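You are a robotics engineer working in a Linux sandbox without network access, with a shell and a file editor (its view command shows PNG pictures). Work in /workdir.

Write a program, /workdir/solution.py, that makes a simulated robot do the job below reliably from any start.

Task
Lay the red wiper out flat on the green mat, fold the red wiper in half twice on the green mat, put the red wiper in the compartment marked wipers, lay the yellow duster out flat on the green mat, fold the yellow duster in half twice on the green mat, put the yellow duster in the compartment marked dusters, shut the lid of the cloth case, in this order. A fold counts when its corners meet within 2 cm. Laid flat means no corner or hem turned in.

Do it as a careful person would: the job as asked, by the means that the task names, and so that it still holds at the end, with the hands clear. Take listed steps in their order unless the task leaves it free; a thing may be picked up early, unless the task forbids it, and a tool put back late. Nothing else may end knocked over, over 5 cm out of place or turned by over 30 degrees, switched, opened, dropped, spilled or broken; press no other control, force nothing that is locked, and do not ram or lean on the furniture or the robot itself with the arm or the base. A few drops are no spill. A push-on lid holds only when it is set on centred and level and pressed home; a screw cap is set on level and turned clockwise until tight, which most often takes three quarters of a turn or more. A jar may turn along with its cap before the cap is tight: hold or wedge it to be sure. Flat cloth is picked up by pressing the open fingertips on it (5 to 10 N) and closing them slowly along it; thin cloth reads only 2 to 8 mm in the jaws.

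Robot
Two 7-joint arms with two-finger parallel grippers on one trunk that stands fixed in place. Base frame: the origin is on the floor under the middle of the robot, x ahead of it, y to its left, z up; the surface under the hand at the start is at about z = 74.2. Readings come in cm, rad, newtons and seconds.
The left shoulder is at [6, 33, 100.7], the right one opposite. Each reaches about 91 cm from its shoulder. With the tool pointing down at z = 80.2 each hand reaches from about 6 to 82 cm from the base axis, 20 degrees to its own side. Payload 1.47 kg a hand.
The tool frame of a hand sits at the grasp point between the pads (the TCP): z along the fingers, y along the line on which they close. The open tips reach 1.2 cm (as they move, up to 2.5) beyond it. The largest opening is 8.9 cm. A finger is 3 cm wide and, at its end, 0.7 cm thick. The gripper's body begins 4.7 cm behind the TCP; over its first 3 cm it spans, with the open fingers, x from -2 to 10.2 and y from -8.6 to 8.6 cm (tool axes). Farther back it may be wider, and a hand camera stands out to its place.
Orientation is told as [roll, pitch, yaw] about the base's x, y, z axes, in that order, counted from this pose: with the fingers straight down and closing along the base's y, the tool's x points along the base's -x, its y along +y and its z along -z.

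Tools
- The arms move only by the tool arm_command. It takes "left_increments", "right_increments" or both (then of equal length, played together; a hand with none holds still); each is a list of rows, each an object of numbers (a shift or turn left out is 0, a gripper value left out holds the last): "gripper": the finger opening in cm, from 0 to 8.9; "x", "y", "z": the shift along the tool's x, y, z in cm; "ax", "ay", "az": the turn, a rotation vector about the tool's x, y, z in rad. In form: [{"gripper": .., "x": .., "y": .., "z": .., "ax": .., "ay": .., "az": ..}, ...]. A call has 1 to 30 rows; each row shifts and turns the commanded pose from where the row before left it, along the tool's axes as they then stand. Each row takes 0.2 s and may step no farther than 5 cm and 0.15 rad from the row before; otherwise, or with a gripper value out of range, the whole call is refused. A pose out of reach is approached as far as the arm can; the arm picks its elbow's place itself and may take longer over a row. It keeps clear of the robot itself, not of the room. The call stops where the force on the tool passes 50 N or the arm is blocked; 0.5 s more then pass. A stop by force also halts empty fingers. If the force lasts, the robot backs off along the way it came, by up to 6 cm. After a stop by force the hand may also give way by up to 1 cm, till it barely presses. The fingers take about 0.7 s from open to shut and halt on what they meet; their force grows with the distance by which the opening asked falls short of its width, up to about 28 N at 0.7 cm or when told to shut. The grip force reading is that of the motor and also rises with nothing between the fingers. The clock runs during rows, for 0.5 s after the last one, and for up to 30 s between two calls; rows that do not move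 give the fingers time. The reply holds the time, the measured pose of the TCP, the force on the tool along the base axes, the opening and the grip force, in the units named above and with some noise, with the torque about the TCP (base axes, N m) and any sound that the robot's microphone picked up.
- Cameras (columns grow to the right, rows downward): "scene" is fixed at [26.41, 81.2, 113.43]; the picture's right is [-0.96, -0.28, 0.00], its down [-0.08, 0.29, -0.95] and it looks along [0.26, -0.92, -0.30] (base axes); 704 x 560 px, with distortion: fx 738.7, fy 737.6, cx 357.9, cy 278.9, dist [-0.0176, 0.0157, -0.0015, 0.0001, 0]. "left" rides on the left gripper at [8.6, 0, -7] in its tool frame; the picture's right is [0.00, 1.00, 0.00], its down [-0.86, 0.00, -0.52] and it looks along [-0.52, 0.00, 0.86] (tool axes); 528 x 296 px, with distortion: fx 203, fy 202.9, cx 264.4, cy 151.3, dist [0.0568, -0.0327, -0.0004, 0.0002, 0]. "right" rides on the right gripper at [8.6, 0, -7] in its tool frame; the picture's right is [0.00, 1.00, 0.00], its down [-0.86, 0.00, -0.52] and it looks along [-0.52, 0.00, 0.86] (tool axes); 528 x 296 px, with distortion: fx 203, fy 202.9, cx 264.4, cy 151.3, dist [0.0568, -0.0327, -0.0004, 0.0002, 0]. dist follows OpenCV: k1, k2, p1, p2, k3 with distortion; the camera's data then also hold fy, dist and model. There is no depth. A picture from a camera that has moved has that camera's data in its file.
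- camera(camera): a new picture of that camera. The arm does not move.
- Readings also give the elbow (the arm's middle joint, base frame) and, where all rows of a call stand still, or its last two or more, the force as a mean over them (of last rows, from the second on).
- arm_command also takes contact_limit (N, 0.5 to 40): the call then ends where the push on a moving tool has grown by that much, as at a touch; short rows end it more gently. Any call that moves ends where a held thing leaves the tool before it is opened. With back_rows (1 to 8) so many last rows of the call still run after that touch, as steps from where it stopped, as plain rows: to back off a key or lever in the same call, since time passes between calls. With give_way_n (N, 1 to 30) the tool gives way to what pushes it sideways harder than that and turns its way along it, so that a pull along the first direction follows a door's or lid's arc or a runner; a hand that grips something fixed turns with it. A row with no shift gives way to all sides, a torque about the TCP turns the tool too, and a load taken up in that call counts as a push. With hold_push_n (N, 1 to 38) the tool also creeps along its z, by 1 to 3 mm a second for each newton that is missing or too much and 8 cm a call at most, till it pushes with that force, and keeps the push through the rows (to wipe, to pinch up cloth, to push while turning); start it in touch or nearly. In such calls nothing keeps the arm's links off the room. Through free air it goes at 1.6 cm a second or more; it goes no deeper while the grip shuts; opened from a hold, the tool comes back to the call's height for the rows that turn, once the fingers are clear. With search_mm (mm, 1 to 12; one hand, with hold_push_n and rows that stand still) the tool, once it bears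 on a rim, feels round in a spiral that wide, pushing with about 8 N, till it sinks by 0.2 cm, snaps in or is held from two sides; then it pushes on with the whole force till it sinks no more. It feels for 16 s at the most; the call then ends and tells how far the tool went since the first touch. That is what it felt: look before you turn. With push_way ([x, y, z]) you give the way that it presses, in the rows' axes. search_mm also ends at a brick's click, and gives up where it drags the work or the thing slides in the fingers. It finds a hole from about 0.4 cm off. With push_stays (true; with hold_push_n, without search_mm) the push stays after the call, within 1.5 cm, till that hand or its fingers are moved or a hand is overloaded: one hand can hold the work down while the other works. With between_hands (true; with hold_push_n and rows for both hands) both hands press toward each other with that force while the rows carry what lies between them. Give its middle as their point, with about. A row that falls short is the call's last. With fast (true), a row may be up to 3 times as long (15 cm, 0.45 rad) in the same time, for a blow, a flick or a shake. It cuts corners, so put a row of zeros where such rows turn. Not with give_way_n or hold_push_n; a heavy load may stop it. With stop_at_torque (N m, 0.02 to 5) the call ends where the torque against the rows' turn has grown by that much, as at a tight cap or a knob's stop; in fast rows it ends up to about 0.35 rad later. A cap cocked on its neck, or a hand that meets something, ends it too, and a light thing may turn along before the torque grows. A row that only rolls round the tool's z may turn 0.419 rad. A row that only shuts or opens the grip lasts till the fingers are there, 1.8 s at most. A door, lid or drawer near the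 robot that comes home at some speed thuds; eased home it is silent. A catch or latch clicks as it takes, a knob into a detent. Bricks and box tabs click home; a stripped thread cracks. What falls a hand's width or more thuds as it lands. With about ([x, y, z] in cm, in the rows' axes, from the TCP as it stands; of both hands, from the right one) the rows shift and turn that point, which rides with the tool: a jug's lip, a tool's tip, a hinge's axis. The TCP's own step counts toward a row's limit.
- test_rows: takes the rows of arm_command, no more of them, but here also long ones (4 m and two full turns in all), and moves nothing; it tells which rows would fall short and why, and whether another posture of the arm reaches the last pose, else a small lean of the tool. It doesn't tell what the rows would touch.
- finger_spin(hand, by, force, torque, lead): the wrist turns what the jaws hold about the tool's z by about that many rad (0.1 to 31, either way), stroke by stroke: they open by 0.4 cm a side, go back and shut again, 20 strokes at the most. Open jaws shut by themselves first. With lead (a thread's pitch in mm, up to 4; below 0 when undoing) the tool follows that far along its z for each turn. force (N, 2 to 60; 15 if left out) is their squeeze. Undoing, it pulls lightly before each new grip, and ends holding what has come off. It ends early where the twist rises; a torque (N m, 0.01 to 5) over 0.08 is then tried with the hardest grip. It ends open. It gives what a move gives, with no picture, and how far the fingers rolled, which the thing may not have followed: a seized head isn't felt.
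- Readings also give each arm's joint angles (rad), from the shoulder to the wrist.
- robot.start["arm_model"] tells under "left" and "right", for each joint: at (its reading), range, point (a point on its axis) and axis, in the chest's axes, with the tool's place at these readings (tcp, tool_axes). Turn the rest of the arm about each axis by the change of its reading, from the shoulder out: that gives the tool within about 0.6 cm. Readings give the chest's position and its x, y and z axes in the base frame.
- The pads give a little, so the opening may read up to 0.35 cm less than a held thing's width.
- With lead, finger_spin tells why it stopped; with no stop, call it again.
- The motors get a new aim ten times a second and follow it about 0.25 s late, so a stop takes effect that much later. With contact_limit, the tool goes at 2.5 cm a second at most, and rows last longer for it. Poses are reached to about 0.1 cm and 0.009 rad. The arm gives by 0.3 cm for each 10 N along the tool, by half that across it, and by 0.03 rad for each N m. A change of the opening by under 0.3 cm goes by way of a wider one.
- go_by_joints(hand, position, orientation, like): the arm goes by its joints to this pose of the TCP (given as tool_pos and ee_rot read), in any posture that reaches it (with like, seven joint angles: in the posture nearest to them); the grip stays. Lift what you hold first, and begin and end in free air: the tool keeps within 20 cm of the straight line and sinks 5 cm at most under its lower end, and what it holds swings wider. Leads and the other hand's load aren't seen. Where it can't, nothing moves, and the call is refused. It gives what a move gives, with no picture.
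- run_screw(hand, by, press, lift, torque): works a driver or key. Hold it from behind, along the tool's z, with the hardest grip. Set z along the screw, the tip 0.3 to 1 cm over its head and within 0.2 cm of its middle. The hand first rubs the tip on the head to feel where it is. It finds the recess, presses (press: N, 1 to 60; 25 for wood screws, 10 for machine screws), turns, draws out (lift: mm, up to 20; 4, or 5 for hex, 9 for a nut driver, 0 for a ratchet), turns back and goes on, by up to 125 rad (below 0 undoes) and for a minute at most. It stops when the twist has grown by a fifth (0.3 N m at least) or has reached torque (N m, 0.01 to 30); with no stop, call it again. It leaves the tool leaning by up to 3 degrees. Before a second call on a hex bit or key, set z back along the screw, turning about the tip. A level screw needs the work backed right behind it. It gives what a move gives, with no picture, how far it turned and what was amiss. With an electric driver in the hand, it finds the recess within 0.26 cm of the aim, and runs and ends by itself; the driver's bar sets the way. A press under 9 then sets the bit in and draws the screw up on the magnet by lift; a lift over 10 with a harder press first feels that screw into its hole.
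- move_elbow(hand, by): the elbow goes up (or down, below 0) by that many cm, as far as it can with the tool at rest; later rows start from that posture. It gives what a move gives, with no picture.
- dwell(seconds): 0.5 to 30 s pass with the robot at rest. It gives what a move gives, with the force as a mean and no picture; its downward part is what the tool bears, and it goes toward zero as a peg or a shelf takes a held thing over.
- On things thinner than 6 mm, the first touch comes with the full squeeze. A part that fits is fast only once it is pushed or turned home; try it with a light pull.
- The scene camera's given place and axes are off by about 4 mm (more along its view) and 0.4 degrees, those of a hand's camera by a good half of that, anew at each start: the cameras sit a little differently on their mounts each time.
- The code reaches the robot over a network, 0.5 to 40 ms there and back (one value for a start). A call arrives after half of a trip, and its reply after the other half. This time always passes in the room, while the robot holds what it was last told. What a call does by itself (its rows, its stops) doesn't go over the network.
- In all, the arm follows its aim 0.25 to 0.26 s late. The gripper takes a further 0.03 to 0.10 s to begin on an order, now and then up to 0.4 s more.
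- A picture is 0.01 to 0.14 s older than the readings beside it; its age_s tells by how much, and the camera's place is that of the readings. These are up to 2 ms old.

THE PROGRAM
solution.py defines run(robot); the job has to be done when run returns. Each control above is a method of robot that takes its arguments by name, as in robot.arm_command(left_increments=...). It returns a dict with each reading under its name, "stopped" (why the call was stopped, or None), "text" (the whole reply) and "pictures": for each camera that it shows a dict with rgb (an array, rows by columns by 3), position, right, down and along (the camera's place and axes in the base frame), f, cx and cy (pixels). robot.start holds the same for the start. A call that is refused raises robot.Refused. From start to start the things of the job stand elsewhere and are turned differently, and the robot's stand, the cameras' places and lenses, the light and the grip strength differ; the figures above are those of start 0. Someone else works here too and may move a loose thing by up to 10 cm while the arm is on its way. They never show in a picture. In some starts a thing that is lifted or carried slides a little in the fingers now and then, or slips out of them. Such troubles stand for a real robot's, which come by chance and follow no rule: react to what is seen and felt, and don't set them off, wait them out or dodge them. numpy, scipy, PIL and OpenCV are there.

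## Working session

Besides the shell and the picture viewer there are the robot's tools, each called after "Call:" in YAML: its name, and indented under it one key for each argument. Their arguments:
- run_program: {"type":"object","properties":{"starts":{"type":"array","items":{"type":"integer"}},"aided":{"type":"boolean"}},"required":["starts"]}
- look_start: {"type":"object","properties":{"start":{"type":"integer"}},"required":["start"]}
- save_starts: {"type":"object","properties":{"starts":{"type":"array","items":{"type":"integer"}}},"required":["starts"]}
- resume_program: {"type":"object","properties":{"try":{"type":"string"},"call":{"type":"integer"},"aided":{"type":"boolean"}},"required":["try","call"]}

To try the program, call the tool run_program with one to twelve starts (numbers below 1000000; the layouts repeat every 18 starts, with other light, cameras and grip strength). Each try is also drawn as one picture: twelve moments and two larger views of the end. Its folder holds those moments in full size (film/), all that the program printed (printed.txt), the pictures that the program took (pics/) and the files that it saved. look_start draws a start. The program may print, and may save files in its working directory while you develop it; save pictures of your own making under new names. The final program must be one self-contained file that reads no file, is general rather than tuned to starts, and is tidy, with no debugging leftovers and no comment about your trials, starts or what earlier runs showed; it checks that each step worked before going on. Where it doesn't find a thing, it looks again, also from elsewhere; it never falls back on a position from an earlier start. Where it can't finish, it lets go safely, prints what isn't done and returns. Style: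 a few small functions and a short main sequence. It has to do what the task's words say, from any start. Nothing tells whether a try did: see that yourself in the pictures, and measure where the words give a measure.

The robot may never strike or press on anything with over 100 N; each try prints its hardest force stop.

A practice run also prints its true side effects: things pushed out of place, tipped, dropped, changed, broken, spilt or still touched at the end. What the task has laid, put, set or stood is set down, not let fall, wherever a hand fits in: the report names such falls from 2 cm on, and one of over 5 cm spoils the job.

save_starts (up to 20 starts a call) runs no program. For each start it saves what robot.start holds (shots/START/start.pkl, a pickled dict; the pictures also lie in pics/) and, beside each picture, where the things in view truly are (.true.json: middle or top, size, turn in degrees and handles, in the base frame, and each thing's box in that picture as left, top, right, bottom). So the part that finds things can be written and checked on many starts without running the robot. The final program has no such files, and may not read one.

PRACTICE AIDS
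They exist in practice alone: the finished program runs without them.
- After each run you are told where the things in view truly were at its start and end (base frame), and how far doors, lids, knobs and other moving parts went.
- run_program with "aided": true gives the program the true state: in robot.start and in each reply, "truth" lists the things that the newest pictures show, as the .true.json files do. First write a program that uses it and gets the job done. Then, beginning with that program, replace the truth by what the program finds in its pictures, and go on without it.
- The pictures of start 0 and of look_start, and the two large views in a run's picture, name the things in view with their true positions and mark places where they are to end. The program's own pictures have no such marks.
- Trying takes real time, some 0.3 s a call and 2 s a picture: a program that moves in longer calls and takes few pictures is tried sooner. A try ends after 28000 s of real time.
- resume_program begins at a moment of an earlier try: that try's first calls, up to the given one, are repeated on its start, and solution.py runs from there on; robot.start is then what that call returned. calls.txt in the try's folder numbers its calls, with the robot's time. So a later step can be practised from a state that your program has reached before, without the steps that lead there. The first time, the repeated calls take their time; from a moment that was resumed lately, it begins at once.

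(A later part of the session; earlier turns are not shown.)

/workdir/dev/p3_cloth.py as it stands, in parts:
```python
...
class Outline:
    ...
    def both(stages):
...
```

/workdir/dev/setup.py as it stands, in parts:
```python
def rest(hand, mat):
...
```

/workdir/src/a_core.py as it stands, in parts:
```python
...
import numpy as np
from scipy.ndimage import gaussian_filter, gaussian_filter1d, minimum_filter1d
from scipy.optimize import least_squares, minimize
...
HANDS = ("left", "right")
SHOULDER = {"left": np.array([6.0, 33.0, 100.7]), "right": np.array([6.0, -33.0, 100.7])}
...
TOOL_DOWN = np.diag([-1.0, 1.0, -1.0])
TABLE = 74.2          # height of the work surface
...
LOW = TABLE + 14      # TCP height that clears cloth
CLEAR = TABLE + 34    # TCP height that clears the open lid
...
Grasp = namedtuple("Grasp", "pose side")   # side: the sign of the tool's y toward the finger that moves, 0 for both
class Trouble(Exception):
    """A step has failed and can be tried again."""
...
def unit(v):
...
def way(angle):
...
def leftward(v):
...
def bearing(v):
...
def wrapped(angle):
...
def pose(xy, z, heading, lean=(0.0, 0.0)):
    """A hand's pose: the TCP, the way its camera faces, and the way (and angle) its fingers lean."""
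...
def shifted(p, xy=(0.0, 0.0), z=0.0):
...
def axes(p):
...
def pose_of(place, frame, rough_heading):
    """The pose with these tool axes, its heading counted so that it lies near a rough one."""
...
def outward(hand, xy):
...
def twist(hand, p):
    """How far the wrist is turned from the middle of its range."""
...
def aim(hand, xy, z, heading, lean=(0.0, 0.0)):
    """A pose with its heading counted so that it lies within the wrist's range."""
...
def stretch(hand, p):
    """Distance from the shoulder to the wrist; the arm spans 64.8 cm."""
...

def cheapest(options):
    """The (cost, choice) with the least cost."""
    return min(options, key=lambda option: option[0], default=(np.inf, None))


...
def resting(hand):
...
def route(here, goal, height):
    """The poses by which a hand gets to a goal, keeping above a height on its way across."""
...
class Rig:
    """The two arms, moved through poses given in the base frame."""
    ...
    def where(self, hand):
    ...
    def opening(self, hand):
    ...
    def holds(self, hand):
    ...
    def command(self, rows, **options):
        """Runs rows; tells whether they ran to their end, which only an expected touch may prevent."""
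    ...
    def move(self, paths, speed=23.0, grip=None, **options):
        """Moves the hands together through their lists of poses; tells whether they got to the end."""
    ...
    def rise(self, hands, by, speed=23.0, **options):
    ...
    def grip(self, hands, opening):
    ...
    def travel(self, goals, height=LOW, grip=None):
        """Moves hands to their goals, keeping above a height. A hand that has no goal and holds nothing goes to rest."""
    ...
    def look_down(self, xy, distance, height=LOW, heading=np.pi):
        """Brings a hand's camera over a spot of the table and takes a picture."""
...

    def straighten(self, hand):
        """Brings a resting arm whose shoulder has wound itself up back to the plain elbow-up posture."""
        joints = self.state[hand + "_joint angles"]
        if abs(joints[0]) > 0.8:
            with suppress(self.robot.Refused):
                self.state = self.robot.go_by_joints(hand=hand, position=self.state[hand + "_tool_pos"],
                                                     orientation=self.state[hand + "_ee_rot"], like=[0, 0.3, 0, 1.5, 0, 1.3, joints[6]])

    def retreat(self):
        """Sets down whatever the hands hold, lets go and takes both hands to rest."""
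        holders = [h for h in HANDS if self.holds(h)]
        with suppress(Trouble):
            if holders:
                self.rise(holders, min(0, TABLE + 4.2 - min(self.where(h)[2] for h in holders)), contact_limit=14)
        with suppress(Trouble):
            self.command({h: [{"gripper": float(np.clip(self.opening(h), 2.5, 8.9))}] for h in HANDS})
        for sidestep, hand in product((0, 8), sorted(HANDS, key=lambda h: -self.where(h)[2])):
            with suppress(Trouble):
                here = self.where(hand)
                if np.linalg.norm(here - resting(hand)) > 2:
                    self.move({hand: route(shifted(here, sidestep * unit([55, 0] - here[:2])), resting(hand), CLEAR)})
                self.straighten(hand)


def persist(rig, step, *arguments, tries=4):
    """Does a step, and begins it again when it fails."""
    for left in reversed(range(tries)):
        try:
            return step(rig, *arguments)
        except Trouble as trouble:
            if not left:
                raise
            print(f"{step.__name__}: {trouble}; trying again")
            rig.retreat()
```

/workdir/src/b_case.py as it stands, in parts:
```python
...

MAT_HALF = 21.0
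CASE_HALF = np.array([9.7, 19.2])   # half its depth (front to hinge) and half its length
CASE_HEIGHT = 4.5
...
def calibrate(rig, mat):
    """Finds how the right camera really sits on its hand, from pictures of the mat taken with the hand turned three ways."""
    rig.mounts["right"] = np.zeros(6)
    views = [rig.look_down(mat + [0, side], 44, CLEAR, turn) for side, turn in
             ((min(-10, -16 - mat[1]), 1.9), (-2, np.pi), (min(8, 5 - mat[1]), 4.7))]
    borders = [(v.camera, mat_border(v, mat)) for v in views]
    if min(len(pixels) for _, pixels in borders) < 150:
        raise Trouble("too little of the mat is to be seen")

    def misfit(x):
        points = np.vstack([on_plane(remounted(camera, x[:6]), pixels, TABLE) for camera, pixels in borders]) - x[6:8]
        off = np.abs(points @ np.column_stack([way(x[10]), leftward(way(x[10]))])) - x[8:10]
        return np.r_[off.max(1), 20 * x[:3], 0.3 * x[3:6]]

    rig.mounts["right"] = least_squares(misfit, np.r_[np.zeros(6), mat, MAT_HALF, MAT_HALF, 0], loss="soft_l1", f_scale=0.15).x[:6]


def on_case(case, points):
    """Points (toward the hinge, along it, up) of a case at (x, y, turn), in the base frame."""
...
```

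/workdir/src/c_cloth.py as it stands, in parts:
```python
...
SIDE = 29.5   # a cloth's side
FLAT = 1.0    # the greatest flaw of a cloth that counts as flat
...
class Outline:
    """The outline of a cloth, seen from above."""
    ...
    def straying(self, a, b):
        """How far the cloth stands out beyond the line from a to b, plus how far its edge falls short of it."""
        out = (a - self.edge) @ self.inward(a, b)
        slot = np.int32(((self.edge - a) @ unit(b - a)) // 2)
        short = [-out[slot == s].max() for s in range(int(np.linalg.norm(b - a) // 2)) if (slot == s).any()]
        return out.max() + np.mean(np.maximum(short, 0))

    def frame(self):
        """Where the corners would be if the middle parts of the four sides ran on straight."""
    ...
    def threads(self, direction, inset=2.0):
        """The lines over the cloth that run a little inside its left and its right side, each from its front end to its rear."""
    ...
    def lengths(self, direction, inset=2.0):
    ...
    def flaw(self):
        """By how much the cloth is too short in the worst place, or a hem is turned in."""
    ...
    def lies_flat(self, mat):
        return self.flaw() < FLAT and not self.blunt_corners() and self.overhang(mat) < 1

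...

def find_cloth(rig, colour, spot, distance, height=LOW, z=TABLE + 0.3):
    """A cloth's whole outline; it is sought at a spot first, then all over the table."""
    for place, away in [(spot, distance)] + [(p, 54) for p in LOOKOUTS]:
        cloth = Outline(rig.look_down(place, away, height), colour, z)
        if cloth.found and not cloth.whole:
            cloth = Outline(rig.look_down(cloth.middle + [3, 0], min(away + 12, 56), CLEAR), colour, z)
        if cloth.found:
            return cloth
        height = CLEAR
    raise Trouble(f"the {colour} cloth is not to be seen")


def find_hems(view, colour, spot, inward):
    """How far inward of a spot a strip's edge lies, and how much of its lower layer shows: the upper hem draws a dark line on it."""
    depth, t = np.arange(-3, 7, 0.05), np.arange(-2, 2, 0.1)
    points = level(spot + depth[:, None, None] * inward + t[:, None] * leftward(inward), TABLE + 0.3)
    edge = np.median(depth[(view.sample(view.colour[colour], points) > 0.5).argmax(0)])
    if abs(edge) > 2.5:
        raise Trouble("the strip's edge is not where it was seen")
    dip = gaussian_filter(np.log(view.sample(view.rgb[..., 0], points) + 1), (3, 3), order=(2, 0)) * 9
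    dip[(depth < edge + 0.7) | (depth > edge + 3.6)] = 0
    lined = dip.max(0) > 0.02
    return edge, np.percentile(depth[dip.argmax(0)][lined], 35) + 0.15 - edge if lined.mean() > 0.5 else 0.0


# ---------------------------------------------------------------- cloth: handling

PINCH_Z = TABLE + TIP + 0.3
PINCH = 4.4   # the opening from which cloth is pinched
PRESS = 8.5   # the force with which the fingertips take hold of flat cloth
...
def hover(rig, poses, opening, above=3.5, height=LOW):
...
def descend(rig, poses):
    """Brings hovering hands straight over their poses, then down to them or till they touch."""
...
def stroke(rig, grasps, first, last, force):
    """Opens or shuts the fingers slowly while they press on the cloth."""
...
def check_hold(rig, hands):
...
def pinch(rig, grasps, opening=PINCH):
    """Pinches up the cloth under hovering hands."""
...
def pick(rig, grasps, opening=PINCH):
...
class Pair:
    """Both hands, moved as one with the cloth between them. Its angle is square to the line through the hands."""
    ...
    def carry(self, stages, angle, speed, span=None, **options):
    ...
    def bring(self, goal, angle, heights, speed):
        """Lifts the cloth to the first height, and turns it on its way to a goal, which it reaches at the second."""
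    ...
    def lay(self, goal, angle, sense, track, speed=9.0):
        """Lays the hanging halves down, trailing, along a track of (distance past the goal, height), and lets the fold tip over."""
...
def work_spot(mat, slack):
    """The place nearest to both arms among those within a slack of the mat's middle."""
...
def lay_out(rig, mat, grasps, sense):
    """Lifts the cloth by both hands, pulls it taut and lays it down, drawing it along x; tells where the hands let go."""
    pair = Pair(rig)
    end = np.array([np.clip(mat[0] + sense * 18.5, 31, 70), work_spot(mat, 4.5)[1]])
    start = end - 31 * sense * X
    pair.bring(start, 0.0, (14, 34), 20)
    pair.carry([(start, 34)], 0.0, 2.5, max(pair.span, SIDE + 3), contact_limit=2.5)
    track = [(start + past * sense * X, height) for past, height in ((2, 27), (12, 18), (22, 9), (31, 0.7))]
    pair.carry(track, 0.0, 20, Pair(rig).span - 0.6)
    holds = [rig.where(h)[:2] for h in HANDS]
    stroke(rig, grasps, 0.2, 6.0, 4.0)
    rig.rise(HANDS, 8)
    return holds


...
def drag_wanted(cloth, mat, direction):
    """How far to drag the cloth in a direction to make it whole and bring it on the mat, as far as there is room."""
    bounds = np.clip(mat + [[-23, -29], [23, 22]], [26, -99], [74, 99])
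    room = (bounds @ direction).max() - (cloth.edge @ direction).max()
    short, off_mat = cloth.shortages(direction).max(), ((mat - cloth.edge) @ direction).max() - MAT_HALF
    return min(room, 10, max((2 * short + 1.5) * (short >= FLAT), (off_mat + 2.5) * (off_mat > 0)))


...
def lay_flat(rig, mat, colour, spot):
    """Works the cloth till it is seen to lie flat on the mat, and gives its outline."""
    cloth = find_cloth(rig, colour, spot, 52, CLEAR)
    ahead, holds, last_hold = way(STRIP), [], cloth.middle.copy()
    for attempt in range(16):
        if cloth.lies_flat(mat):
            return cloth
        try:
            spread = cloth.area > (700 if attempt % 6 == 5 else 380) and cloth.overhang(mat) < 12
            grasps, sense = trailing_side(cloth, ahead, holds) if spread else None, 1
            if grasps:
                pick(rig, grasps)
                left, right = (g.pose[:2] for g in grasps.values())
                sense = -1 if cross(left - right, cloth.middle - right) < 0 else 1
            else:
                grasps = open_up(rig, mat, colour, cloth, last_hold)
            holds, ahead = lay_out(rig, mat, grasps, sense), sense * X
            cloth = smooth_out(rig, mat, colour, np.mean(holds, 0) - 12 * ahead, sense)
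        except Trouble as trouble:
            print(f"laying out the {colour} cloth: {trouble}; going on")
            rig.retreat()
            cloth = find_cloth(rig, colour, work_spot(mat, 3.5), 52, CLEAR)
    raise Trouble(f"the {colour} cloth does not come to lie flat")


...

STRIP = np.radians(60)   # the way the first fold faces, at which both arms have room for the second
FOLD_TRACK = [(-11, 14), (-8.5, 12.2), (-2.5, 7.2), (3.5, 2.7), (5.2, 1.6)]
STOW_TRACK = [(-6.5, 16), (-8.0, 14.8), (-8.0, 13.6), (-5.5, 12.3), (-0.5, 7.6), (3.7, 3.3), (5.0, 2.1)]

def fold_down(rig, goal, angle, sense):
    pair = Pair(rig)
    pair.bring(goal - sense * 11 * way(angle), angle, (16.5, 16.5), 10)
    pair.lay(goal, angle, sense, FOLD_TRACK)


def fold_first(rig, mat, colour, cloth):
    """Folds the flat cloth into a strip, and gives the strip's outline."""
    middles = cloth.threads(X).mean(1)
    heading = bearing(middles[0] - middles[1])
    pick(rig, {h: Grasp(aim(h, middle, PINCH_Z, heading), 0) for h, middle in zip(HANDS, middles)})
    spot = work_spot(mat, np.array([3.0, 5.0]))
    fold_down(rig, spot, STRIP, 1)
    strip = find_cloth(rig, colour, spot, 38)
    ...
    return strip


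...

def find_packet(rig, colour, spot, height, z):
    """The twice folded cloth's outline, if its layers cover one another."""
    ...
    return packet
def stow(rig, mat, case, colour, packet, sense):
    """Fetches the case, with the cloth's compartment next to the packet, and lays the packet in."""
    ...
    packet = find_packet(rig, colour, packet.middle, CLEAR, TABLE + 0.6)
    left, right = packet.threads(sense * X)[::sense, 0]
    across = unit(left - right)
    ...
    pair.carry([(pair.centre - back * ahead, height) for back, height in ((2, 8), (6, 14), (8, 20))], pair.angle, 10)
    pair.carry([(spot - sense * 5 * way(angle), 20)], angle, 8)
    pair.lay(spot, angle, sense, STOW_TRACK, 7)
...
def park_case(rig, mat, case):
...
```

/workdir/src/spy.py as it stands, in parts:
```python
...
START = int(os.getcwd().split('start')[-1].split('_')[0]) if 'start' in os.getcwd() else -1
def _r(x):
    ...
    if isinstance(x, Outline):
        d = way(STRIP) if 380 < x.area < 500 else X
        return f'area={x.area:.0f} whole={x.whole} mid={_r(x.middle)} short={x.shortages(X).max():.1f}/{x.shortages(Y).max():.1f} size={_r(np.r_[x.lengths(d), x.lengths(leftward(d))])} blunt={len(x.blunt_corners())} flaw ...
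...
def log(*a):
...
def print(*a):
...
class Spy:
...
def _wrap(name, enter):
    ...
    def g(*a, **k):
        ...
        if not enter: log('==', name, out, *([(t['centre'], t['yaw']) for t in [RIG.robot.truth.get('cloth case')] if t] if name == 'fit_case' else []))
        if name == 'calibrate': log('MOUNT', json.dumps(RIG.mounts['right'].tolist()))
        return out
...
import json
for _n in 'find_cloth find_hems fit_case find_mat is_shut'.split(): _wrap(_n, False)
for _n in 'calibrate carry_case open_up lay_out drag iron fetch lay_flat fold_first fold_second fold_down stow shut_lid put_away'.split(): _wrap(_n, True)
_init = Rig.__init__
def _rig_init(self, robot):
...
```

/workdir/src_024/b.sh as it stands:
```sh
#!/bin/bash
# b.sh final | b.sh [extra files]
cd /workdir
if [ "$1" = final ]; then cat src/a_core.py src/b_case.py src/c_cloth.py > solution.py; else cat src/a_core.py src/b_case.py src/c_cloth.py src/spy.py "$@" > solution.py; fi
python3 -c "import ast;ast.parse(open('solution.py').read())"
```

View /workdir/dev/m.png

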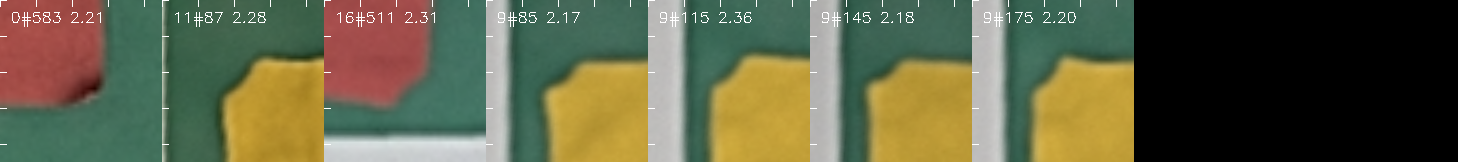

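```bash
cd /workdir; rm -rf src_025; cp -r src src_025; python3 - <<'EOF'
import re
def sub(s,a,b,n=1):
    assert s.count(a)>=1,(a,)
    return s.replace(a,b) if n==0 else s.replace(a,b,n)
p='src/a_core.py'; s=open(p).read()
s=sub(s,'''def cheapest(options):''','''def farthest(y, span):
    """The greatest x at which the hands can work upright on the table, a span apart on both sides of a y."""
    return SHOULDER["left"][0] + np.sqrt(70.8 ** 2 - (SHOULDER["left"][1] + abs(y) - span / 2) ** 2)


def cheapest(options):''')
a=s.index('    def straighten(self, hand):'); b=s.index('def persist(')
s=s[:a]+'''    def straighten(self, hand):
        """Brings an arm to rest in the plain elbow-up posture, if its shoulder is wound up or its elbow overstretched."""
        joints = self.state[hand + "_joint angles"]
        if abs(joints[0]) > 0.8 or joints[3] < 0.6:
            with suppress(self.robot.Refused):
                self.state = self.robot.go_by_joints(hand=hand, position=resting(hand)[:3].tolist(), orientation=[0, 0, np.pi],
                                                     like=[0, 0.3, 0, 1.5, 0, 1.3, -0.4])

    def retreat(self):
        """Sets down whatever the hands hold, lets go, parts the hands and takes them to rest."""
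        holders = [h for h in HANDS if self.holds(h)]
        with suppress(Trouble):
            if holders:
                self.rise(holders, min(0, TABLE + 4.2 - min(self.where(h)[2] for h in holders)), contact_limit=14)
        with suppress(Trouble):
            self.command({h: [{"gripper": float(np.clip(self.opening(h), 2.5, 8.9))}] for h in HANDS})
        with suppress(Trouble):
            raised = {h: shifted(self.where(h), z=max(CLEAR - self.where(h)[2], 0)) for h in HANDS}
            gap = (raised["left"] - raised["right"])[:2]
            apart = unit(gap) * max(34 - np.linalg.norm(gap), 0) / 2
            self.move({h: [raised[h], shifted(raised[h], side * apart)] for h, side in zip(HANDS, (1, -1))})
        for sidestep, hand in product((0, 8), HANDS):
            with suppress(Trouble):
                here = self.where(hand)
                if np.linalg.norm(here - resting(hand)) > 2:
                    self.move({hand: route(shifted(here, sidestep * unit([55, 0] - here[:2])), resting(hand), CLEAR)})
            self.straighten(hand)


'''+s[b:]
s=sub(s,'import gaussian_filter, gaussian_filter1d','import gaussian_filter, gaussian_filter1d')
open(p,'w').write(s)

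p='src/b_case.py'; s=open(p).read()
s=sub(s,'MAT_HALF = 21.0\n','MAT_HALF = 21.2\n')
s=sub(s,'''    """Finds how the right camera really sits on its hand, from pictures of the mat taken with the hand turned three ways."""''',
'''    """Finds how the right camera really sits, and the mat's exact place, from pictures taken with the hand turned three ways."""''')
s=sub(s,'''    rig.mounts["right"] = least_squares(misfit, np.r_[np.zeros(6), mat, MAT_HALF, MAT_HALF, 0], loss="soft_l1", f_scale=0.15).x[:6]
''','''    fit = least_squares(misfit, np.r_[np.zeros(6), mat, MAT_HALF, MAT_HALF, 0], loss="soft_l1", f_scale=0.15).x
    rig.mounts["right"], mat[:] = fit[:6], fit[6:8]
''')
open(p,'w').write(s)

p='src/c_cloth.py'; s=open(p).read()
a=s.index('def find_hems('); b=s.index('# ---------------------------------------------------------------- cloth: handling')
s=s[:a]+s[b:]
s=sub(s,'return out.max() + np.mean(np.maximum(short, 0))','return out.max() + np.maximum(short, 0).sum() / max(len(short), 1)')
s=sub(s,'return self.flaw() < FLAT and not','return self.area > 0.92 * SIDE ** 2 and self.flaw() < FLAT and not')
s=sub(s,'''    end = np.array([np.clip(mat[0] + sense * 18.5, 31, 70), work_spot(mat, 4.5)[1]])
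''','''    y = work_spot(mat, 4.5)[1]
    end = np.array([np.clip(mat[0] + sense * 18.5, 31, farthest(y, SIDE - 3) - 3), y])
''')
s=sub(s,'[26, -99], [74, 99])','[26, -99], [farthest(cloth.middle[1], 18.6) + 2, 99])')
s=sub(s,'ahead, holds, last_hold = way(STRIP), [],','ahead, holds, last_hold = X, [],')
s=sub(s,'for attempt in range(16):','for attempt in range(22):')
a=s.index('STRIP = np.radians(60)'); b=s.index('FOLD_TRACK =')
s=s[:a]+s[b:]
a=s.index('def fold_first('); b=s.index('def find_packet(')
s=s[:a]+'''def lay_strip(rig, colour, spot):
    """Lays the hanging halves down as a strip with its hems toward the robot, and gives its outline."""
    fold_down(rig, spot + 0.75 * X, 1)
    strip = find_cloth(rig, colour, spot + 4 * X, 38)
    if np.abs(strip.lengths(X) - SIDE / 2).max() > 0.8 or np.abs(strip.lengths(Y) - SIDE).max() > 1.2:
        raise Trouble("the corners of the first fold do not meet")
    return strip


def take_by_fold(rig, cloth, sense, half_span, tilt, height):
    """Grasps a folded cloth at both ends of its fold, which faces along x, with the hands' cameras turned away from each other."""
    left, right = cloth.threads(sense * X)[::sense, 0]
    across = unit(left - right)
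    ahead = -sense * leftward(across)
    grasps = {h: Grasp(aim(h, (left + right) / 2 - 0.85 * ahead + side * half_span * across, PINCH_Z + 0.5, bearing(-side * across),
                           -tilt * (ahead + side * 0.7 * across)), sense * side) for h, side in zip(HANDS, (1, -1))}
    hover(rig, {h: g.pose for h, g in grasps.items()}, 3.8, 4, height)
    pinch(rig, grasps, 3.8)
    pair = Pair(rig)
    pair.carry([(pair.centre - back * ahead, height) for back, height in ((2, 8), (6, 14), (8, 17))], pair.angle, 10)


def fold_first(rig, mat, colour, cloth):
    """Folds the flat cloth into a strip whose hems reach just over the mat's near edge, and gives the strip's outline."""
    middles = cloth.threads(X).mean(1)
    heading = bearing(middles[0] - middles[1])
    pick(rig, {h: Grasp(aim(h, middle, PINCH_Z, heading), 0) for h, middle in zip(HANDS, middles)})
    y = np.clip(-9, mat[1] - 5.5, mat[1] + 5.5)
    if VARIANT["relay"]:
        strip = lay_strip(rig, colour, np.array([mat[0] - 6, y]))
        take_by_fold(rig, strip, 1, SIDE / 2 - 2, 0.05, LOW)
    return lay_strip(rig, colour, np.array([mat[0] - MAT_HALF - 2.4 + SIDE / 4, y]))


def fold_second(rig, mat, colour, strip, sense):
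    """Folds the strip into a packet whose new fold faces along x, in the given sense; gives the packet's outline.

    On the mat a pinch takes the top layer alone. On the slicker table, where the hems lie, it takes both.
    """
    hem, fold = strip.threads(Y).mean(1)
    across = unit(fold - hem)
    hem[0] = mat[0] - MAT_HALF - 2.1
    right = Grasp(aim("right", hem, PINCH_Z + 0.1, bearing(-across), 0.12 * across), 0)
    if VARIANT["together"]:
        left = Grasp(aim("left", fold + 0.85 * across, PINCH_Z + 0.45, bearing(-across), -0.35 * across), 0)
        pick(rig, {"left": left, "right": right})
    else:
        left = Grasp(aim("left", fold + 1.4 * across, PINCH_Z + 0.1, bearing(-across)), 0)
        hover(rig, {"left": left.pose}, PINCH)
        descend(rig, {"left": left.pose})
        stroke(rig, {"left": left}, PINCH, 0, PRESS)
        rig.grip(["left"], 0)
        rig.move({"left": [left.pose + pose(0.8 * across, 0.7, 0, -0.33 * across)]}, 5)
        hover(rig, {"right": right.pose}, PINCH)
        descend(rig, {"right": right.pose})
        stroke(rig, {"right": right}, PINCH, 0, PRESS)
        rig.grip(HANDS, 0)
        rig.move({h: [shifted(rig.where(h), z=TABLE + 5.2 - rig.where(h)[2])] for h in HANDS}, 5, grip=0)
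        check_hold(rig, HANDS)
    spot = np.clip([47.5, 10.0], mat - 11.5, mat + 11.5)
    fold_down(rig, spot, sense)
    return find_packet(rig, colour, spot, LOW, TABLE + 0.6)


'''+s[b:]
s=sub(s,'''def fold_down(rig, goal, angle, sense):
    pair = Pair(rig)
    pair.bring(goal - sense * 11 * way(angle), angle, (16.5, 16.5), 10)
    pair.lay(goal, angle, sense, FOLD_TRACK)''','''def fold_down(rig, goal, sense):
    pair = Pair(rig)
    pair.bring(goal - sense * 11 * X, 0.0, (16.5, 16.5), 10)
    pair.lay(goal, 0.0, sense, FOLD_TRACK)''')
a=s.index('    left, right = packet.threads(sense * X)[::sense, 0]'); b=s.index('    pair.carry([(spot - sense * 5 * way(angle), 20)], angle, 8)')
s=s[:a]+'''    take_by_fold(rig, packet, sense, 6.4, 0.1, CLEAR)
    pair, angle = Pair(rig), wrapped(2 * case[2]) / 2
    spot = on_case(case, [0, -sense * CASE_HALF[1] / 2, 0])[:2]
    pair.carry([(pair.centre, 20)], pair.angle, 10)
'''+s[b:]
open(p,'w').write(s)

p='src/spy.py'; s=open(p).read()
s=sub(s,'d = way(STRIP) if 380 < x.area < 500 else X','d = X')
s=sub(s,'find_cloth find_hems','find_cloth')
s=sub(s,"log('MOUNT', json.dumps(RIG.mounts['right'].tolist()))","log('MOUNT', json.dumps(RIG.mounts['right'].tolist()), a[1], RIG.robot.truth.get('green mat', {}).get('top'))")
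s=sub(s,'fold_down stow','fold_down take_by_fold stow')
s=sub(s,"_init = Rig.__init__",'''def closeup(rig, colour, packet, z):
    sense = 1 if colour == 'red' else -1
    fr = packet.frame(); tip = fr[np.argmax(fr @ [-sense, -1])]
    log('CLOSE', tip, z)
    rig.look_down(tip + [2 * sense, 2], 19, LOW if z < TABLE + 0.8 else CLEAR, np.pi if sense < 0 else 2 * np.pi)
    rig.rise(['right'], 22)
_find_cloth = find_cloth
def find_cloth(rig, colour, spot, distance, height=LOW, z=TABLE + 0.3):
    out = _find_cloth(rig, colour, spot, distance, height, z)
    if (distance == 26 or z > TABLE + 0.8) and out.area < 330 and np.linalg.norm(out.middle - spot) < 4:
        with suppress(Trouble): closeup(rig, colour, out, z)
    return out
_init = Rig.__init__''')
open(p,'w').write(s)
EOF
cat > dev/x5.py <<'EOF'
VARIANT = {}
class Late(Exception): pass
_lay_out, _open_up = lay_out, open_up
def lay_out(rig, *a):
    if time.time() - rig.robot.t0 > 2300: raise Late()
    return _lay_out(rig, *a)
def experiment(robot):
    rig = Rig(robot)
    rig.retreat()
    mat, home = persist(rig, survey)
    case = home.copy()
    colour, sense = (("red", 1), ("yellow", -1))[START % 2]
    park_case(rig, mat, case)
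    persist(rig, calibrate, mat)
    spot, k = mat + [0.0, 38.0], ORDER.index(START) // 2
    with suppress(Late):
        while time.time() - rig.robot.t0 < 2200:
            try:
                cloth = lay_flat(rig, mat, colour, spot)
                spot = mat
                VARIANT.update(together=k % 2, relay=(k // 2 + START) % 2); log('VARIANT', VARIANT); k += 1
                strip = fold_first(rig, mat, colour, cloth)
                packet = fold_second(rig, mat, colour, strip, sense)
                stow(rig, mat, case, colour, packet, sense)
                return
            except Trouble as e:
                log('FAILED', e); rig.retreat()
                if abs(wrapped(case[2] + np.pi / 2)) > 0.3: return
ORDER = [0, 1, 2, 3, 4, 7, 8, 9, 10, 13, 14, 15]
EOF
src/b.sh dev/x5.py; python3 -m pyflakes solution.py 2>/dev/null | head; grep -n "STRIP\|find_hems" solution.py
```

```text
(no output)
```

```bash
cd /workdir; cat > dev/fake.py <<'EOF'
# kinematic stand-in: runs the fold/stow steps with ideal outlines, prints extreme stretch/twist and the least gap between the hands
import sys
src=''.join(open(f'/workdir/src/{f}.py').read() for f in ('a_core','b_case','c_cloth')); exec(src)
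VARIANT={}
class Fake:
    class Refused(Exception): pass
    def __init__(s):
        s.p={h:resting(h) for h in HANDS}; s.w={h:8.9 for h in HANDS}; s.start=s.state(); s.reset()
    def reset(s): s.ext=[99,0,0,99]
    def state(s):
        d={'stopped':None}
        for h,p in s.p.items():
            d[h+'_tool_pos']=p[:3].tolist(); d[h+'_ee_rot']=Rotation.from_matrix(axes(p)@TOOL_DOWN).as_euler('xyz').tolist()
            d[h+'_joint angles']=[0,0,0,1.5,0,1,(p[3]-bearing(outward(h,p))-np.pi)*(1 if h=='left' else -1)]; d[h+'_gripper_width']=max(s.w[h],.3); d[h+'_ft_force']=[0,0,-5]
        return d
    def body(s,h):
        p=s.p[h]; F=axes(p); B=[([0,0,1],1.7),([0,0,-6],3),([10,0,-8],2),([-3.5,0,-11],2),([0,0,-13],3.8),([0,0,-19],4),([0,0,-25],4.5)]
        pts=[(p[:3]+F@np.array(b),r) for b,r in B]; w=pts[-1][0]; u=unit(SHOULDER[h]-w)
        return pts+[(w+u*k+[0,0,max(k-7,0)*.5],4.5) for k in (7,13,19)]
    def arm_command(s,**kw):
        n=max(len(kw.get(h+'_increments',[])) for h in HANDS); assert n<=30
        for i in range(n):
            for h in HANDS:
                if h+'_increments' not in kw: continue
                r=kw[h+'_increments'][i]; p=s.p[h]; F=axes(p); v=[r.get(k,0) for k in 'xyz']; a=[r.get(k,0) for k in ('ax','ay','az')]
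                assert np.linalg.norm(v)<=5 and np.linalg.norm(a)<=.15,(v,a)
                s.p[h]=q=pose_of(p[:3]+F@v,F@Rotation.from_rotvec(a).as_matrix(),p[3]); s.w[h]=r.get('gripper',s.w[h])
                s.ext[:3]=min(s.ext[0],stretch(h,q)),max(s.ext[1],stretch(h,q)),max(s.ext[2],abs(twist(h,q)))
            s.ext[3]=min(s.ext[3],min(np.linalg.norm(a-b)-r-q for a,r in s.body('left') for b,q in s.body('right')))
        return s.state()
def box(c,a,b):
    o=Outline.__new__(Outline); t=np.linspace(0,1,120,endpoint=False)[:,None]; C=np.array([[-a,-b],[a,-b],[a,b],[-a,b]])/2+c
    o.edge=np.vstack([p+(q-p)*t for p,q in zip(C,np.roll(C,-1,0))]); o.middle=np.array(c,float); o.area=a*b; o.found=o.whole=True; return o
def find_cloth(rig,colour,spot,distance,height=LOW,z=0):
    rig.look_down(spot,distance,height)
    return box(spot-4*X,14.75,29.6) if distance==38 else box(spot,14.9,14.9)
Rig.look=lambda s,h:None
def move_case(rig,mat,case,goal): case[:]=goal; rig.travel({})
if __name__=='__main__':
  for m in [(58.8,-14),(43.8,11),(43.8,-14),(48.8,-4),(53.8,1)]:
    for k in (0,1):
        VARIANT.update(together=k,relay=k); sense=1-2*k
        mat=np.array(m,float); f=Fake(); rig=Rig(f); out=[]
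        strip=fold_first(rig,mat,'red',box(work_spot(mat,4.5),29.6,29.6)); out.append(np.round(f.ext,1)); f.reset()
        pk=fold_second(rig,mat,'red',strip,sense); out.append(np.round(f.ext,1)); f.reset()
        stow(rig,mat,np.zeros(3),'red',pk,sense); out.append(np.round(f.ext,1)); f.reset(); rig.retreat()
        print(m,k,*out)
EOF
python3 dev/fake.py
```

```text
(58.8, -14) 0 [25.6 57.2  2.3  8.1] [28.2 62.2  2.5  1.8] [27.3 62.1  2.8  3.4]
(58.8, -14) 1 [26.5 61.9  2.6  8.3] [28.2 61.6  2.5  0.7] [22.5 59.7  2.8  3.4]
(43.8, 11) 0 [17.9 51.5  3.   8.1] [27.  53.1  2.2  1.8] [32.4 62.2  2.6  3.4]
(43.8, 11) 1 [18.2 51.5  3.   8.1] [27.5 57.1  2.2  0.7] [25.5 53.5  2.7  3.4]
(43.8, -14) 0 [16.3 51.5  2.7  8.1] [19.  55.4  2.5  1.8] [27.1 62.5  2.8  3.4]
(43.8, -14) 1 [16.8 54.1  3.   8.1] [19.  51.7  2.5  0.7] [22.2 59.5  2.8  3.4]
(48.8, -4) 0 [19.1 51.5  2.5  8.1] [21.6 55.   2.3  1.8] [31.2 62.1  2.7  3.4]
(48.8, -4) 1 [19.6 57.3  2.8  8.1] [21.6 55.8  2.3  0.7] [24.5 52.8  2.7  3.4]
(53.8, 1) 0 [23.9 52.   2.5  8.1] [27.  55.8  2.2  1.8] [32.4 62.2  2.6  3.4]
(53.8, 1) 1 [24.4 59.   2.6  8.1] [27.5 57.1  2.2  0.7] [25.5 53.5  2.7  3.4]
```

Call:
run_program:
  starts: [0,1,2,3,4,7,8,9,10,13,14,15]
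  aided: true

```text
start 0: the program ran to its end; ended at 1216 s after 549 calls; force stops 0; side effects: none; picture: runs/027_start0/film.png
truly, at the start (base frame, cm): red wiper middle [48.5, 18.7, 75.9]; green mat top [58.7, -14.0, 74.2], turned -90.0 degrees; compartment marked wipers top [71.9, -22.1, 74.6], turned 113.0 degrees; yellow duster middle [67.9, 23.5, 76.0]; compartment marked dusters top [54.5, -29.7, 74.6], turned 113.0 degrees; cloth case lid middle [57.8, -13.5, 88.9], turned to 110.0 degrees (shut 0.0, open 110.0); cloth case middle [63.2, -25.9, 76.4], turned 113.0 degrees
truly, at the end (base frame, cm): red wiper middle [42.7, -8.6, 74.5]; green mat top [58.7, -14.0, 74.2], turned -90.0 degrees; compartment marked wipers top [47.6, -59.7, 74.4], turned -90.0 degrees; yellow duster middle [67.9, 23.5, 76.0]; compartment marked dusters top [66.6, -59.7, 74.4], turned -90.0 degrees; cloth case lid middle [57.2, -73.2, 88.7], turned to 110.0 degrees (shut 0.0, open 110.0); cloth case middle [57.1, -59.7, 76.2], turned -90.0 degrees
truly, parts that move: cloth case lid turns from 0 (shut) to 110 (open) degrees: 110 at the start, 110 to 110 on the way, 110 at the end

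start 1: the program ran to its end; ended at 417 s after 181 calls; force stops 0; side effects: none; picture: runs/027_start1/film.png
truly, at the start (base frame, cm): red wiper middle [43.1, 23.7, 76.0]; green mat top [53.8, -9.0, 74.2], turned -90.0 degrees; compartment marked wipers top [41.0, -49.5, 74.5], turned -8.0 degrees; yellow duster middle [67.2, 27.4, 75.8]; compartment marked dusters top [43.6, -30.7, 74.6], turned -8.0 degrees; cloth case lid middle [55.7, -42.0, 88.8], turned to 110.0 degrees (shut 0.0, open 110.0); cloth case middle [42.3, -40.1, 76.4], turned -8.0 degrees
truly, at the end (base frame, cm): red wiper middle [43.1, 23.7, 76.0]; green mat top [53.8, -9.0, 74.2], turned -90.0 degrees; compartment marked wipers top [45.1, -36.1, 74.6], turned 0.0 degrees; yellow duster middle [46.3, -12.3, 76.9]; compartment marked dusters top [45.1, -17.1, 74.6], turned 0.0 degrees; cloth case lid middle [58.7, -26.6, 88.9], turned to 110.0 degrees (shut 0.0, open 110.0); cloth case middle [45.1, -26.6, 76.4], turned 0.0 degrees
truly, parts that move: cloth case lid turns from 0 (shut) to 110 (open) degrees: 110 at the start, 110 to 110 on the way, 110 at the end

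start 2: the program ran to its end; ended at 606 s after 267 calls; force stops 0; side effects: none; picture: runs/027_start2/film.png
truly, at the start (base frame, cm): red wiper middle [30.3, 44.1, 76.2]; green mat top [43.8, 11.0, 74.2], turned -90.0 degrees; compartment marked wipers top [43.7, -28.5, 74.4], turned -106.0 degrees; yellow duster middle [58.2, 44.0, 76.0]; compartment marked dusters top [61.9, -33.7, 74.4], turned -106.0 degrees; cloth case middle [52.8, -31.1, 76.2], turned -106.0 degrees
truly, at the end (base frame, cm): red wiper middle [44.1, -5.7, 76.9]; green mat top [43.8, 11.0, 74.2], turned -90.0 degrees; compartment marked wipers top [45.2, -9.9, 74.6], turned 180.0 degrees; yellow duster middle [58.2, 44.0, 76.0]; compartment marked dusters top [45.1, -28.9, 74.5], turned 180.0 degrees; cloth case lid middle [31.6, -19.5, 88.8], turned to 110.0 degrees (shut 0.0, open 110.0)
truly, parts that move: cloth case lid turns from 0 (shut) to 110 (open) degrees: 110 at the start, 110 to 110 on the way, 110 at the end

start 3: the program ran to its end; ended at 1410 s after 608 calls; force stops 0; side effects: none; picture: runs/027_start3/film.png
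truly, at the start (base frame, cm): red wiper middle [33.7, 24.1, 76.1]; green mat top [43.8, -14.0, 74.2], turned -90.0 degrees; compartment marked wipers top [40.0, -30.2, 74.6], turned -28.0 degrees; yellow duster middle [56.7, 27.2, 75.5]; compartment marked dusters top [49.0, -13.5, 74.6], turned -28.0 degrees; cloth case lid middle [56.4, -28.3, 88.9], turned to 110.0 degrees (shut 0.0, open 110.0); cloth case middle [44.5, -21.9, 76.4], turned -28.0 degrees
truly, at the end (base frame, cm): red wiper middle [33.7, 24.1, 76.1]; green mat top [43.8, -14.0, 74.2], turned -90.0 degrees; compartment marked wipers top [45.0, -42.0, 74.6], turned 0.0 degrees; yellow duster middle [45.4, -20.7, 76.6]; compartment marked dusters top [45.0, -23.0, 74.6], turned 0.0 degrees; cloth case lid middle [58.5, -32.5, 88.9], turned to 110.0 degrees (shut 0.0, open 110.0); cloth case middle [45.0, -32.5, 76.4], turned 0.0 degrees
truly, parts that move: cloth case lid turns from 0 (shut) to 110 (open) degrees: 110 at the start, 110 to 110 on the way, 110 at the end

start 4: the program ran to its end; ended at 461 s after 206 calls; force stops 0; side effects: none; picture: runs/027_start4/film.png
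truly, at the start (base frame, cm): red wiper middle [41.8, 29.9, 76.0]; green mat top [53.8, -9.0, 74.2], turned -90.0 degrees; compartment marked wipers top [63.1, -26.8, 74.6], turned -155.0 degrees; yellow duster middle [64.9, 25.8, 76.0]; compartment marked dusters top [71.1, -44.0, 74.5], turned -155.0 degrees; cloth case lid middle [54.9, -41.2, 88.8], turned to 110.0 degrees (shut 0.0, open 110.0); cloth case middle [67.1, -35.4, 76.4], turned -155.0 degrees
truly, at the end (base frame, cm): red wiper middle [45.4, -17.9, 75.6]; green mat top [53.8, -9.0, 74.2], turned -90.0 degrees; compartment marked wipers top [45.3, -18.5, 74.6], turned 180.0 degrees; yellow duster middle [64.9, 25.8, 76.0]; compartment marked dusters top [45.3, -37.5, 74.6], turned 180.0 degrees; cloth case lid middle [31.8, -28.0, 88.9], turned to 110.0 degrees (shut 0.0, open 110.0); cloth case middle [45.3, -28.0, 76.4], turned 180.0 degrees
truly, parts that move: cloth case lid turns from 0 (shut) to 110 (open) degrees: 110 at the start, 110 to 110 on the way, 110 at the end

start 7: the program ran to its end; ended at 1230 s after 535 calls; force stops 0; side effects: none; picture: runs/027_start7/film.png
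truly, at the start (base frame, cm): red wiper middle [39.5, 33.1, 75.9]; green mat top [48.8, -4.0, 74.2], turned -90.0 degrees; compartment marked wipers top [62.7, -32.1, 74.6], turned 154.0 degrees; yellow duster middle [61.4, 27.5, 76.0]; compartment marked dusters top [54.3, -49.2, 74.5], turned 154.0 degrees; cloth case lid middle [46.3, -34.8, 88.8], turned to 110.0 degrees (shut 0.0, open 110.0); cloth case middle [58.5, -40.7, 76.4], turned 154.0 degrees
truly, at the end (base frame, cm): red wiper middle [39.5, 33.1, 75.9]; green mat top [48.8, -4.0, 74.2], turned -90.0 degrees; compartment marked wipers top [44.8, -31.7, 74.6], turned 0.0 degrees; yellow duster middle [45.6, -11.1, 75.9]; compartment marked dusters top [44.8, -12.7, 74.6], turned 0.0 degrees; cloth case lid middle [58.3, -22.1, 88.9], turned to 110.0 degrees (shut 0.0, open 110.0)
truly, parts that move: cloth case lid turns from 0 (shut) to 110 (open) degrees: 110 at the start, 110 to 110 on the way, 110 at the end

start 8: the program ran to its end; ended at 1328 s after 569 calls; force stops 0; side effects: wc wiper is still touched; picture: runs/027_start8/film.png
truly, at the start (base frame, cm): red wiper middle [35.8, 27.7, 75.9]; green mat top [48.8, -9.0, 74.2], turned -90.0 degrees; compartment marked wipers top [46.6, -35.9, 74.6], turned 5.0 degrees; yellow duster middle [60.5, 26.7, 76.1]; compartment marked dusters top [45.0, -16.9, 74.6], turned 5.0 degrees; cloth case lid middle [59.3, -25.2, 88.9], turned to 110.0 degrees (shut 0.0, open 110.0); cloth case middle [45.8, -26.4, 76.4], turned 5.0 degrees
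truly, at the end (base frame, cm): red wiper middle [48.9, -4.6, 74.8]; green mat top [48.8, -9.0, 74.2], turned -90.0 degrees; compartment marked wipers top [37.2, -55.7, 74.4], turned -90.0 degrees; yellow duster middle [60.5, 26.7, 76.1]; compartment marked dusters top [56.2, -55.8, 74.4], turned -90.0 degrees; cloth case middle [46.7, -55.7, 76.2], turned -90.0 degrees
truly, parts that move: cloth case lid turns from 0 (shut) to 110 (open) degrees: 110 at the start, 110 to 110 on the way, 110 at the end

start 9: the program ran to its end; ended at 1529 s after 683 calls; force stops 0; side effects: none; picture: runs/027_start9/film.png
truly, at the start (base frame, cm): red wiper middle [45.4, 18.0, 75.9]; green mat top [58.8, -14.0, 74.2], turned -90.0 degrees; compartment marked wipers top [72.1, -13.6, 74.6], turned -167.0 degrees; yellow duster middle [67.2, 21.4, 75.8]; compartment marked dusters top [76.5, -32.0, 74.6], turned -167.0 degrees; cloth case lid middle [61.1, -25.9, 88.9], turned to 110.0 degrees (shut 0.0, open 110.0); cloth case middle [74.3, -22.8, 76.4], turned -167.0 degrees
truly, at the end (base frame, cm): red wiper middle [45.4, 18.0, 75.9]; green mat top [58.8, -14.0, 74.2], turned -90.0 degrees; compartment marked wipers top [45.1, -41.9, 74.6], turned 0.0 degrees; yellow duster middle [45.0, -22.4, 75.1]; compartment marked dusters top [45.0, -22.9, 74.6], turned 0.0 degrees; cloth case lid middle [58.6, -32.4, 88.9], turned to 110.0 degrees (shut 0.0, open 110.0); cloth case middle [45.1, -32.4, 76.4], turned 0.0 degrees
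truly, parts that move: cloth case lid turns from 0 (shut) to 110 (open) degrees: 110 at the start, 110 to 110 on the way, 110 at the end

start 10: the program ran to its end; ended at 473 s after 202 calls; force stops 0; side effects: none; picture: runs/027_start10/film.png
truly, at the start (base frame, cm): red wiper middle [41.6, 31.8, 75.6]; green mat top [53.7, -4.0, 74.2], turned -90.0 degrees; compartment marked wipers top [54.9, -18.3, 74.6], turned 29.0 degrees; yellow duster middle [63.4, 32.0, 75.8]; compartment marked dusters top [45.7, -1.7, 74.6], turned 29.0 degrees; cloth case lid middle [62.2, -3.5, 88.9], turned to 110.0 degrees (shut 0.0, open 110.0); cloth case middle [50.3, -10.0, 76.4], turned 29.0 degrees
truly, at the end (base frame, cm): red wiper middle [44.7, -12.7, 75.6]; green mat top [53.7, -4.0, 74.2], turned -90.0 degrees; compartment marked wipers top [44.9, -13.8, 74.6], turned 180.0 degrees; yellow duster middle [63.4, 32.0, 75.8]; compartment marked dusters top [44.8, -32.8, 74.6], turned 180.0 degrees; cloth case lid middle [31.3, -23.2, 88.9], turned to 110.0 degrees (shut 0.0, open 110.0); cloth case middle [44.8, -23.3, 76.4], turned 180.0 degrees
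truly, parts that move: cloth case lid turns from 0 (shut) to 110 (open) degrees: 110 at the start, 110 to 110 on the way, 110 at the end

start 13: the program ran to its end; ended at 447 s after 196 calls; force stops 0; side effects: none; picture: runs/027_start13/film.png
truly, at the start (base frame, cm): red wiper middle [46.0, 31.0, 76.0]; green mat top [58.8, -4.0, 74.2], turned -90.0 degrees; compartment marked wipers top [62.7, -48.6, 74.5], turned 7.0 degrees; yellow duster middle [68.6, 36.2, 75.8]; compartment marked dusters top [60.4, -29.7, 74.6], turned 7.0 degrees; cloth case lid middle [75.0, -37.6, 88.8], turned to 110.0 degrees (shut 0.0, open 110.0); cloth case middle [61.5, -39.2, 76.4], turned 7.0 degrees
truly, at the end (base frame, cm): red wiper middle [46.0, 31.0, 76.0]; green mat top [58.8, -4.0, 74.2], turned -90.0 degrees; compartment marked wipers top [44.9, -31.8, 74.6], turned -1.0 degrees; yellow duster middle [44.8, -12.4, 75.7]; compartment marked dusters top [45.1, -12.8, 74.6], turned -1.0 degrees; cloth case lid middle [58.5, -22.4, 88.9], turned to 110.0 degrees (shut 0.0, open 110.0); cloth case middle [45.0, -22.3, 76.4], turned -1.0 degrees
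truly, parts that move: cloth case lid turns from 0 (shut) to 110 (open) degrees: 110 at the start, 110 to 110 on the way, 110 at the end

start 14: the program ran to its end; ended at 445 s after 196 calls; force stops 1, the hardest at 50 N; side effects: none; picture: runs/027_start14/film.png
truly, at the start (base frame, cm): red wiper middle [40.0, 35.6, 76.2]; green mat top [53.7, 1.0, 74.2], turned -90.0 degrees; compartment marked wipers top [73.5, -45.7, 74.4], turned 72.0 degrees; yellow duster middle [67.6, 38.7, 75.8]; compartment marked dusters top [55.4, -39.9, 74.4], turned 72.0 degrees; cloth case lid middle [68.5, -29.9, 88.7], turned to 110.0 degrees (shut 0.0, open 110.0)
truly, at the end (base frame, cm): red wiper middle [44.3, -7.1, 76.9]; green mat top [53.7, 1.0, 74.2], turned -90.0 degrees; compartment marked wipers top [45.1, -10.7, 74.7], turned 180.0 degrees; yellow duster middle [67.6, 38.7, 75.8]; compartment marked dusters top [45.0, -29.7, 74.5], turned 180.0 degrees; cloth case lid middle [31.5, -20.3, 88.9], turned to 110.0 degrees (shut 0.0, open 110.0)
truly, parts that move: cloth case lid turns from 0 (shut) to 110 (open) degrees: 110 at the start, 110 to 110 on the way, 110 at the end

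start 15: the program ran to its end; ended at 1354 s after 581 calls; force stops 0; side effects: none; picture: runs/027_start15/film.png
truly, at the start (base frame, cm): red wiper middle [35.9, 26.4, 76.0]; compartment marked wipers top [56.3, -14.2, 74.6], turned 174.0 degrees; yellow duster middle [56.9, 20.0, 75.8]; compartment marked dusters top [54.3, -33.1, 74.6], turned 174.0 degrees; cloth case lid middle [41.9, -22.2, 88.9], turned to 110.0 degrees (shut 0.0, open 110.0); cloth case middle [55.3, -23.7, 76.4], turned 174.0 degrees
truly, at the end (base frame, cm): red wiper middle [35.9, 26.4, 76.0]; green mat top [48.8, -14.0, 74.2], turned -90.0 degrees; compartment marked wipers top [45.1, -41.3, 74.6], turned 0.0 degrees; yellow duster middle [45.2, -20.9, 76.3]; compartment marked dusters top [45.0, -22.3, 74.6], turned 0.0 degrees; cloth case lid middle [58.6, -31.8, 88.9], turned to 110.0 degrees (shut 0.0, open 110.0); cloth case middle [45.0, -31.8, 76.4], turned 0.0 degrees
truly, parts that move: cloth case lid turns from 0 (shut) to 110 (open) degrees: 110 at the start, 110 to 110 on the way, 110 at the end
```

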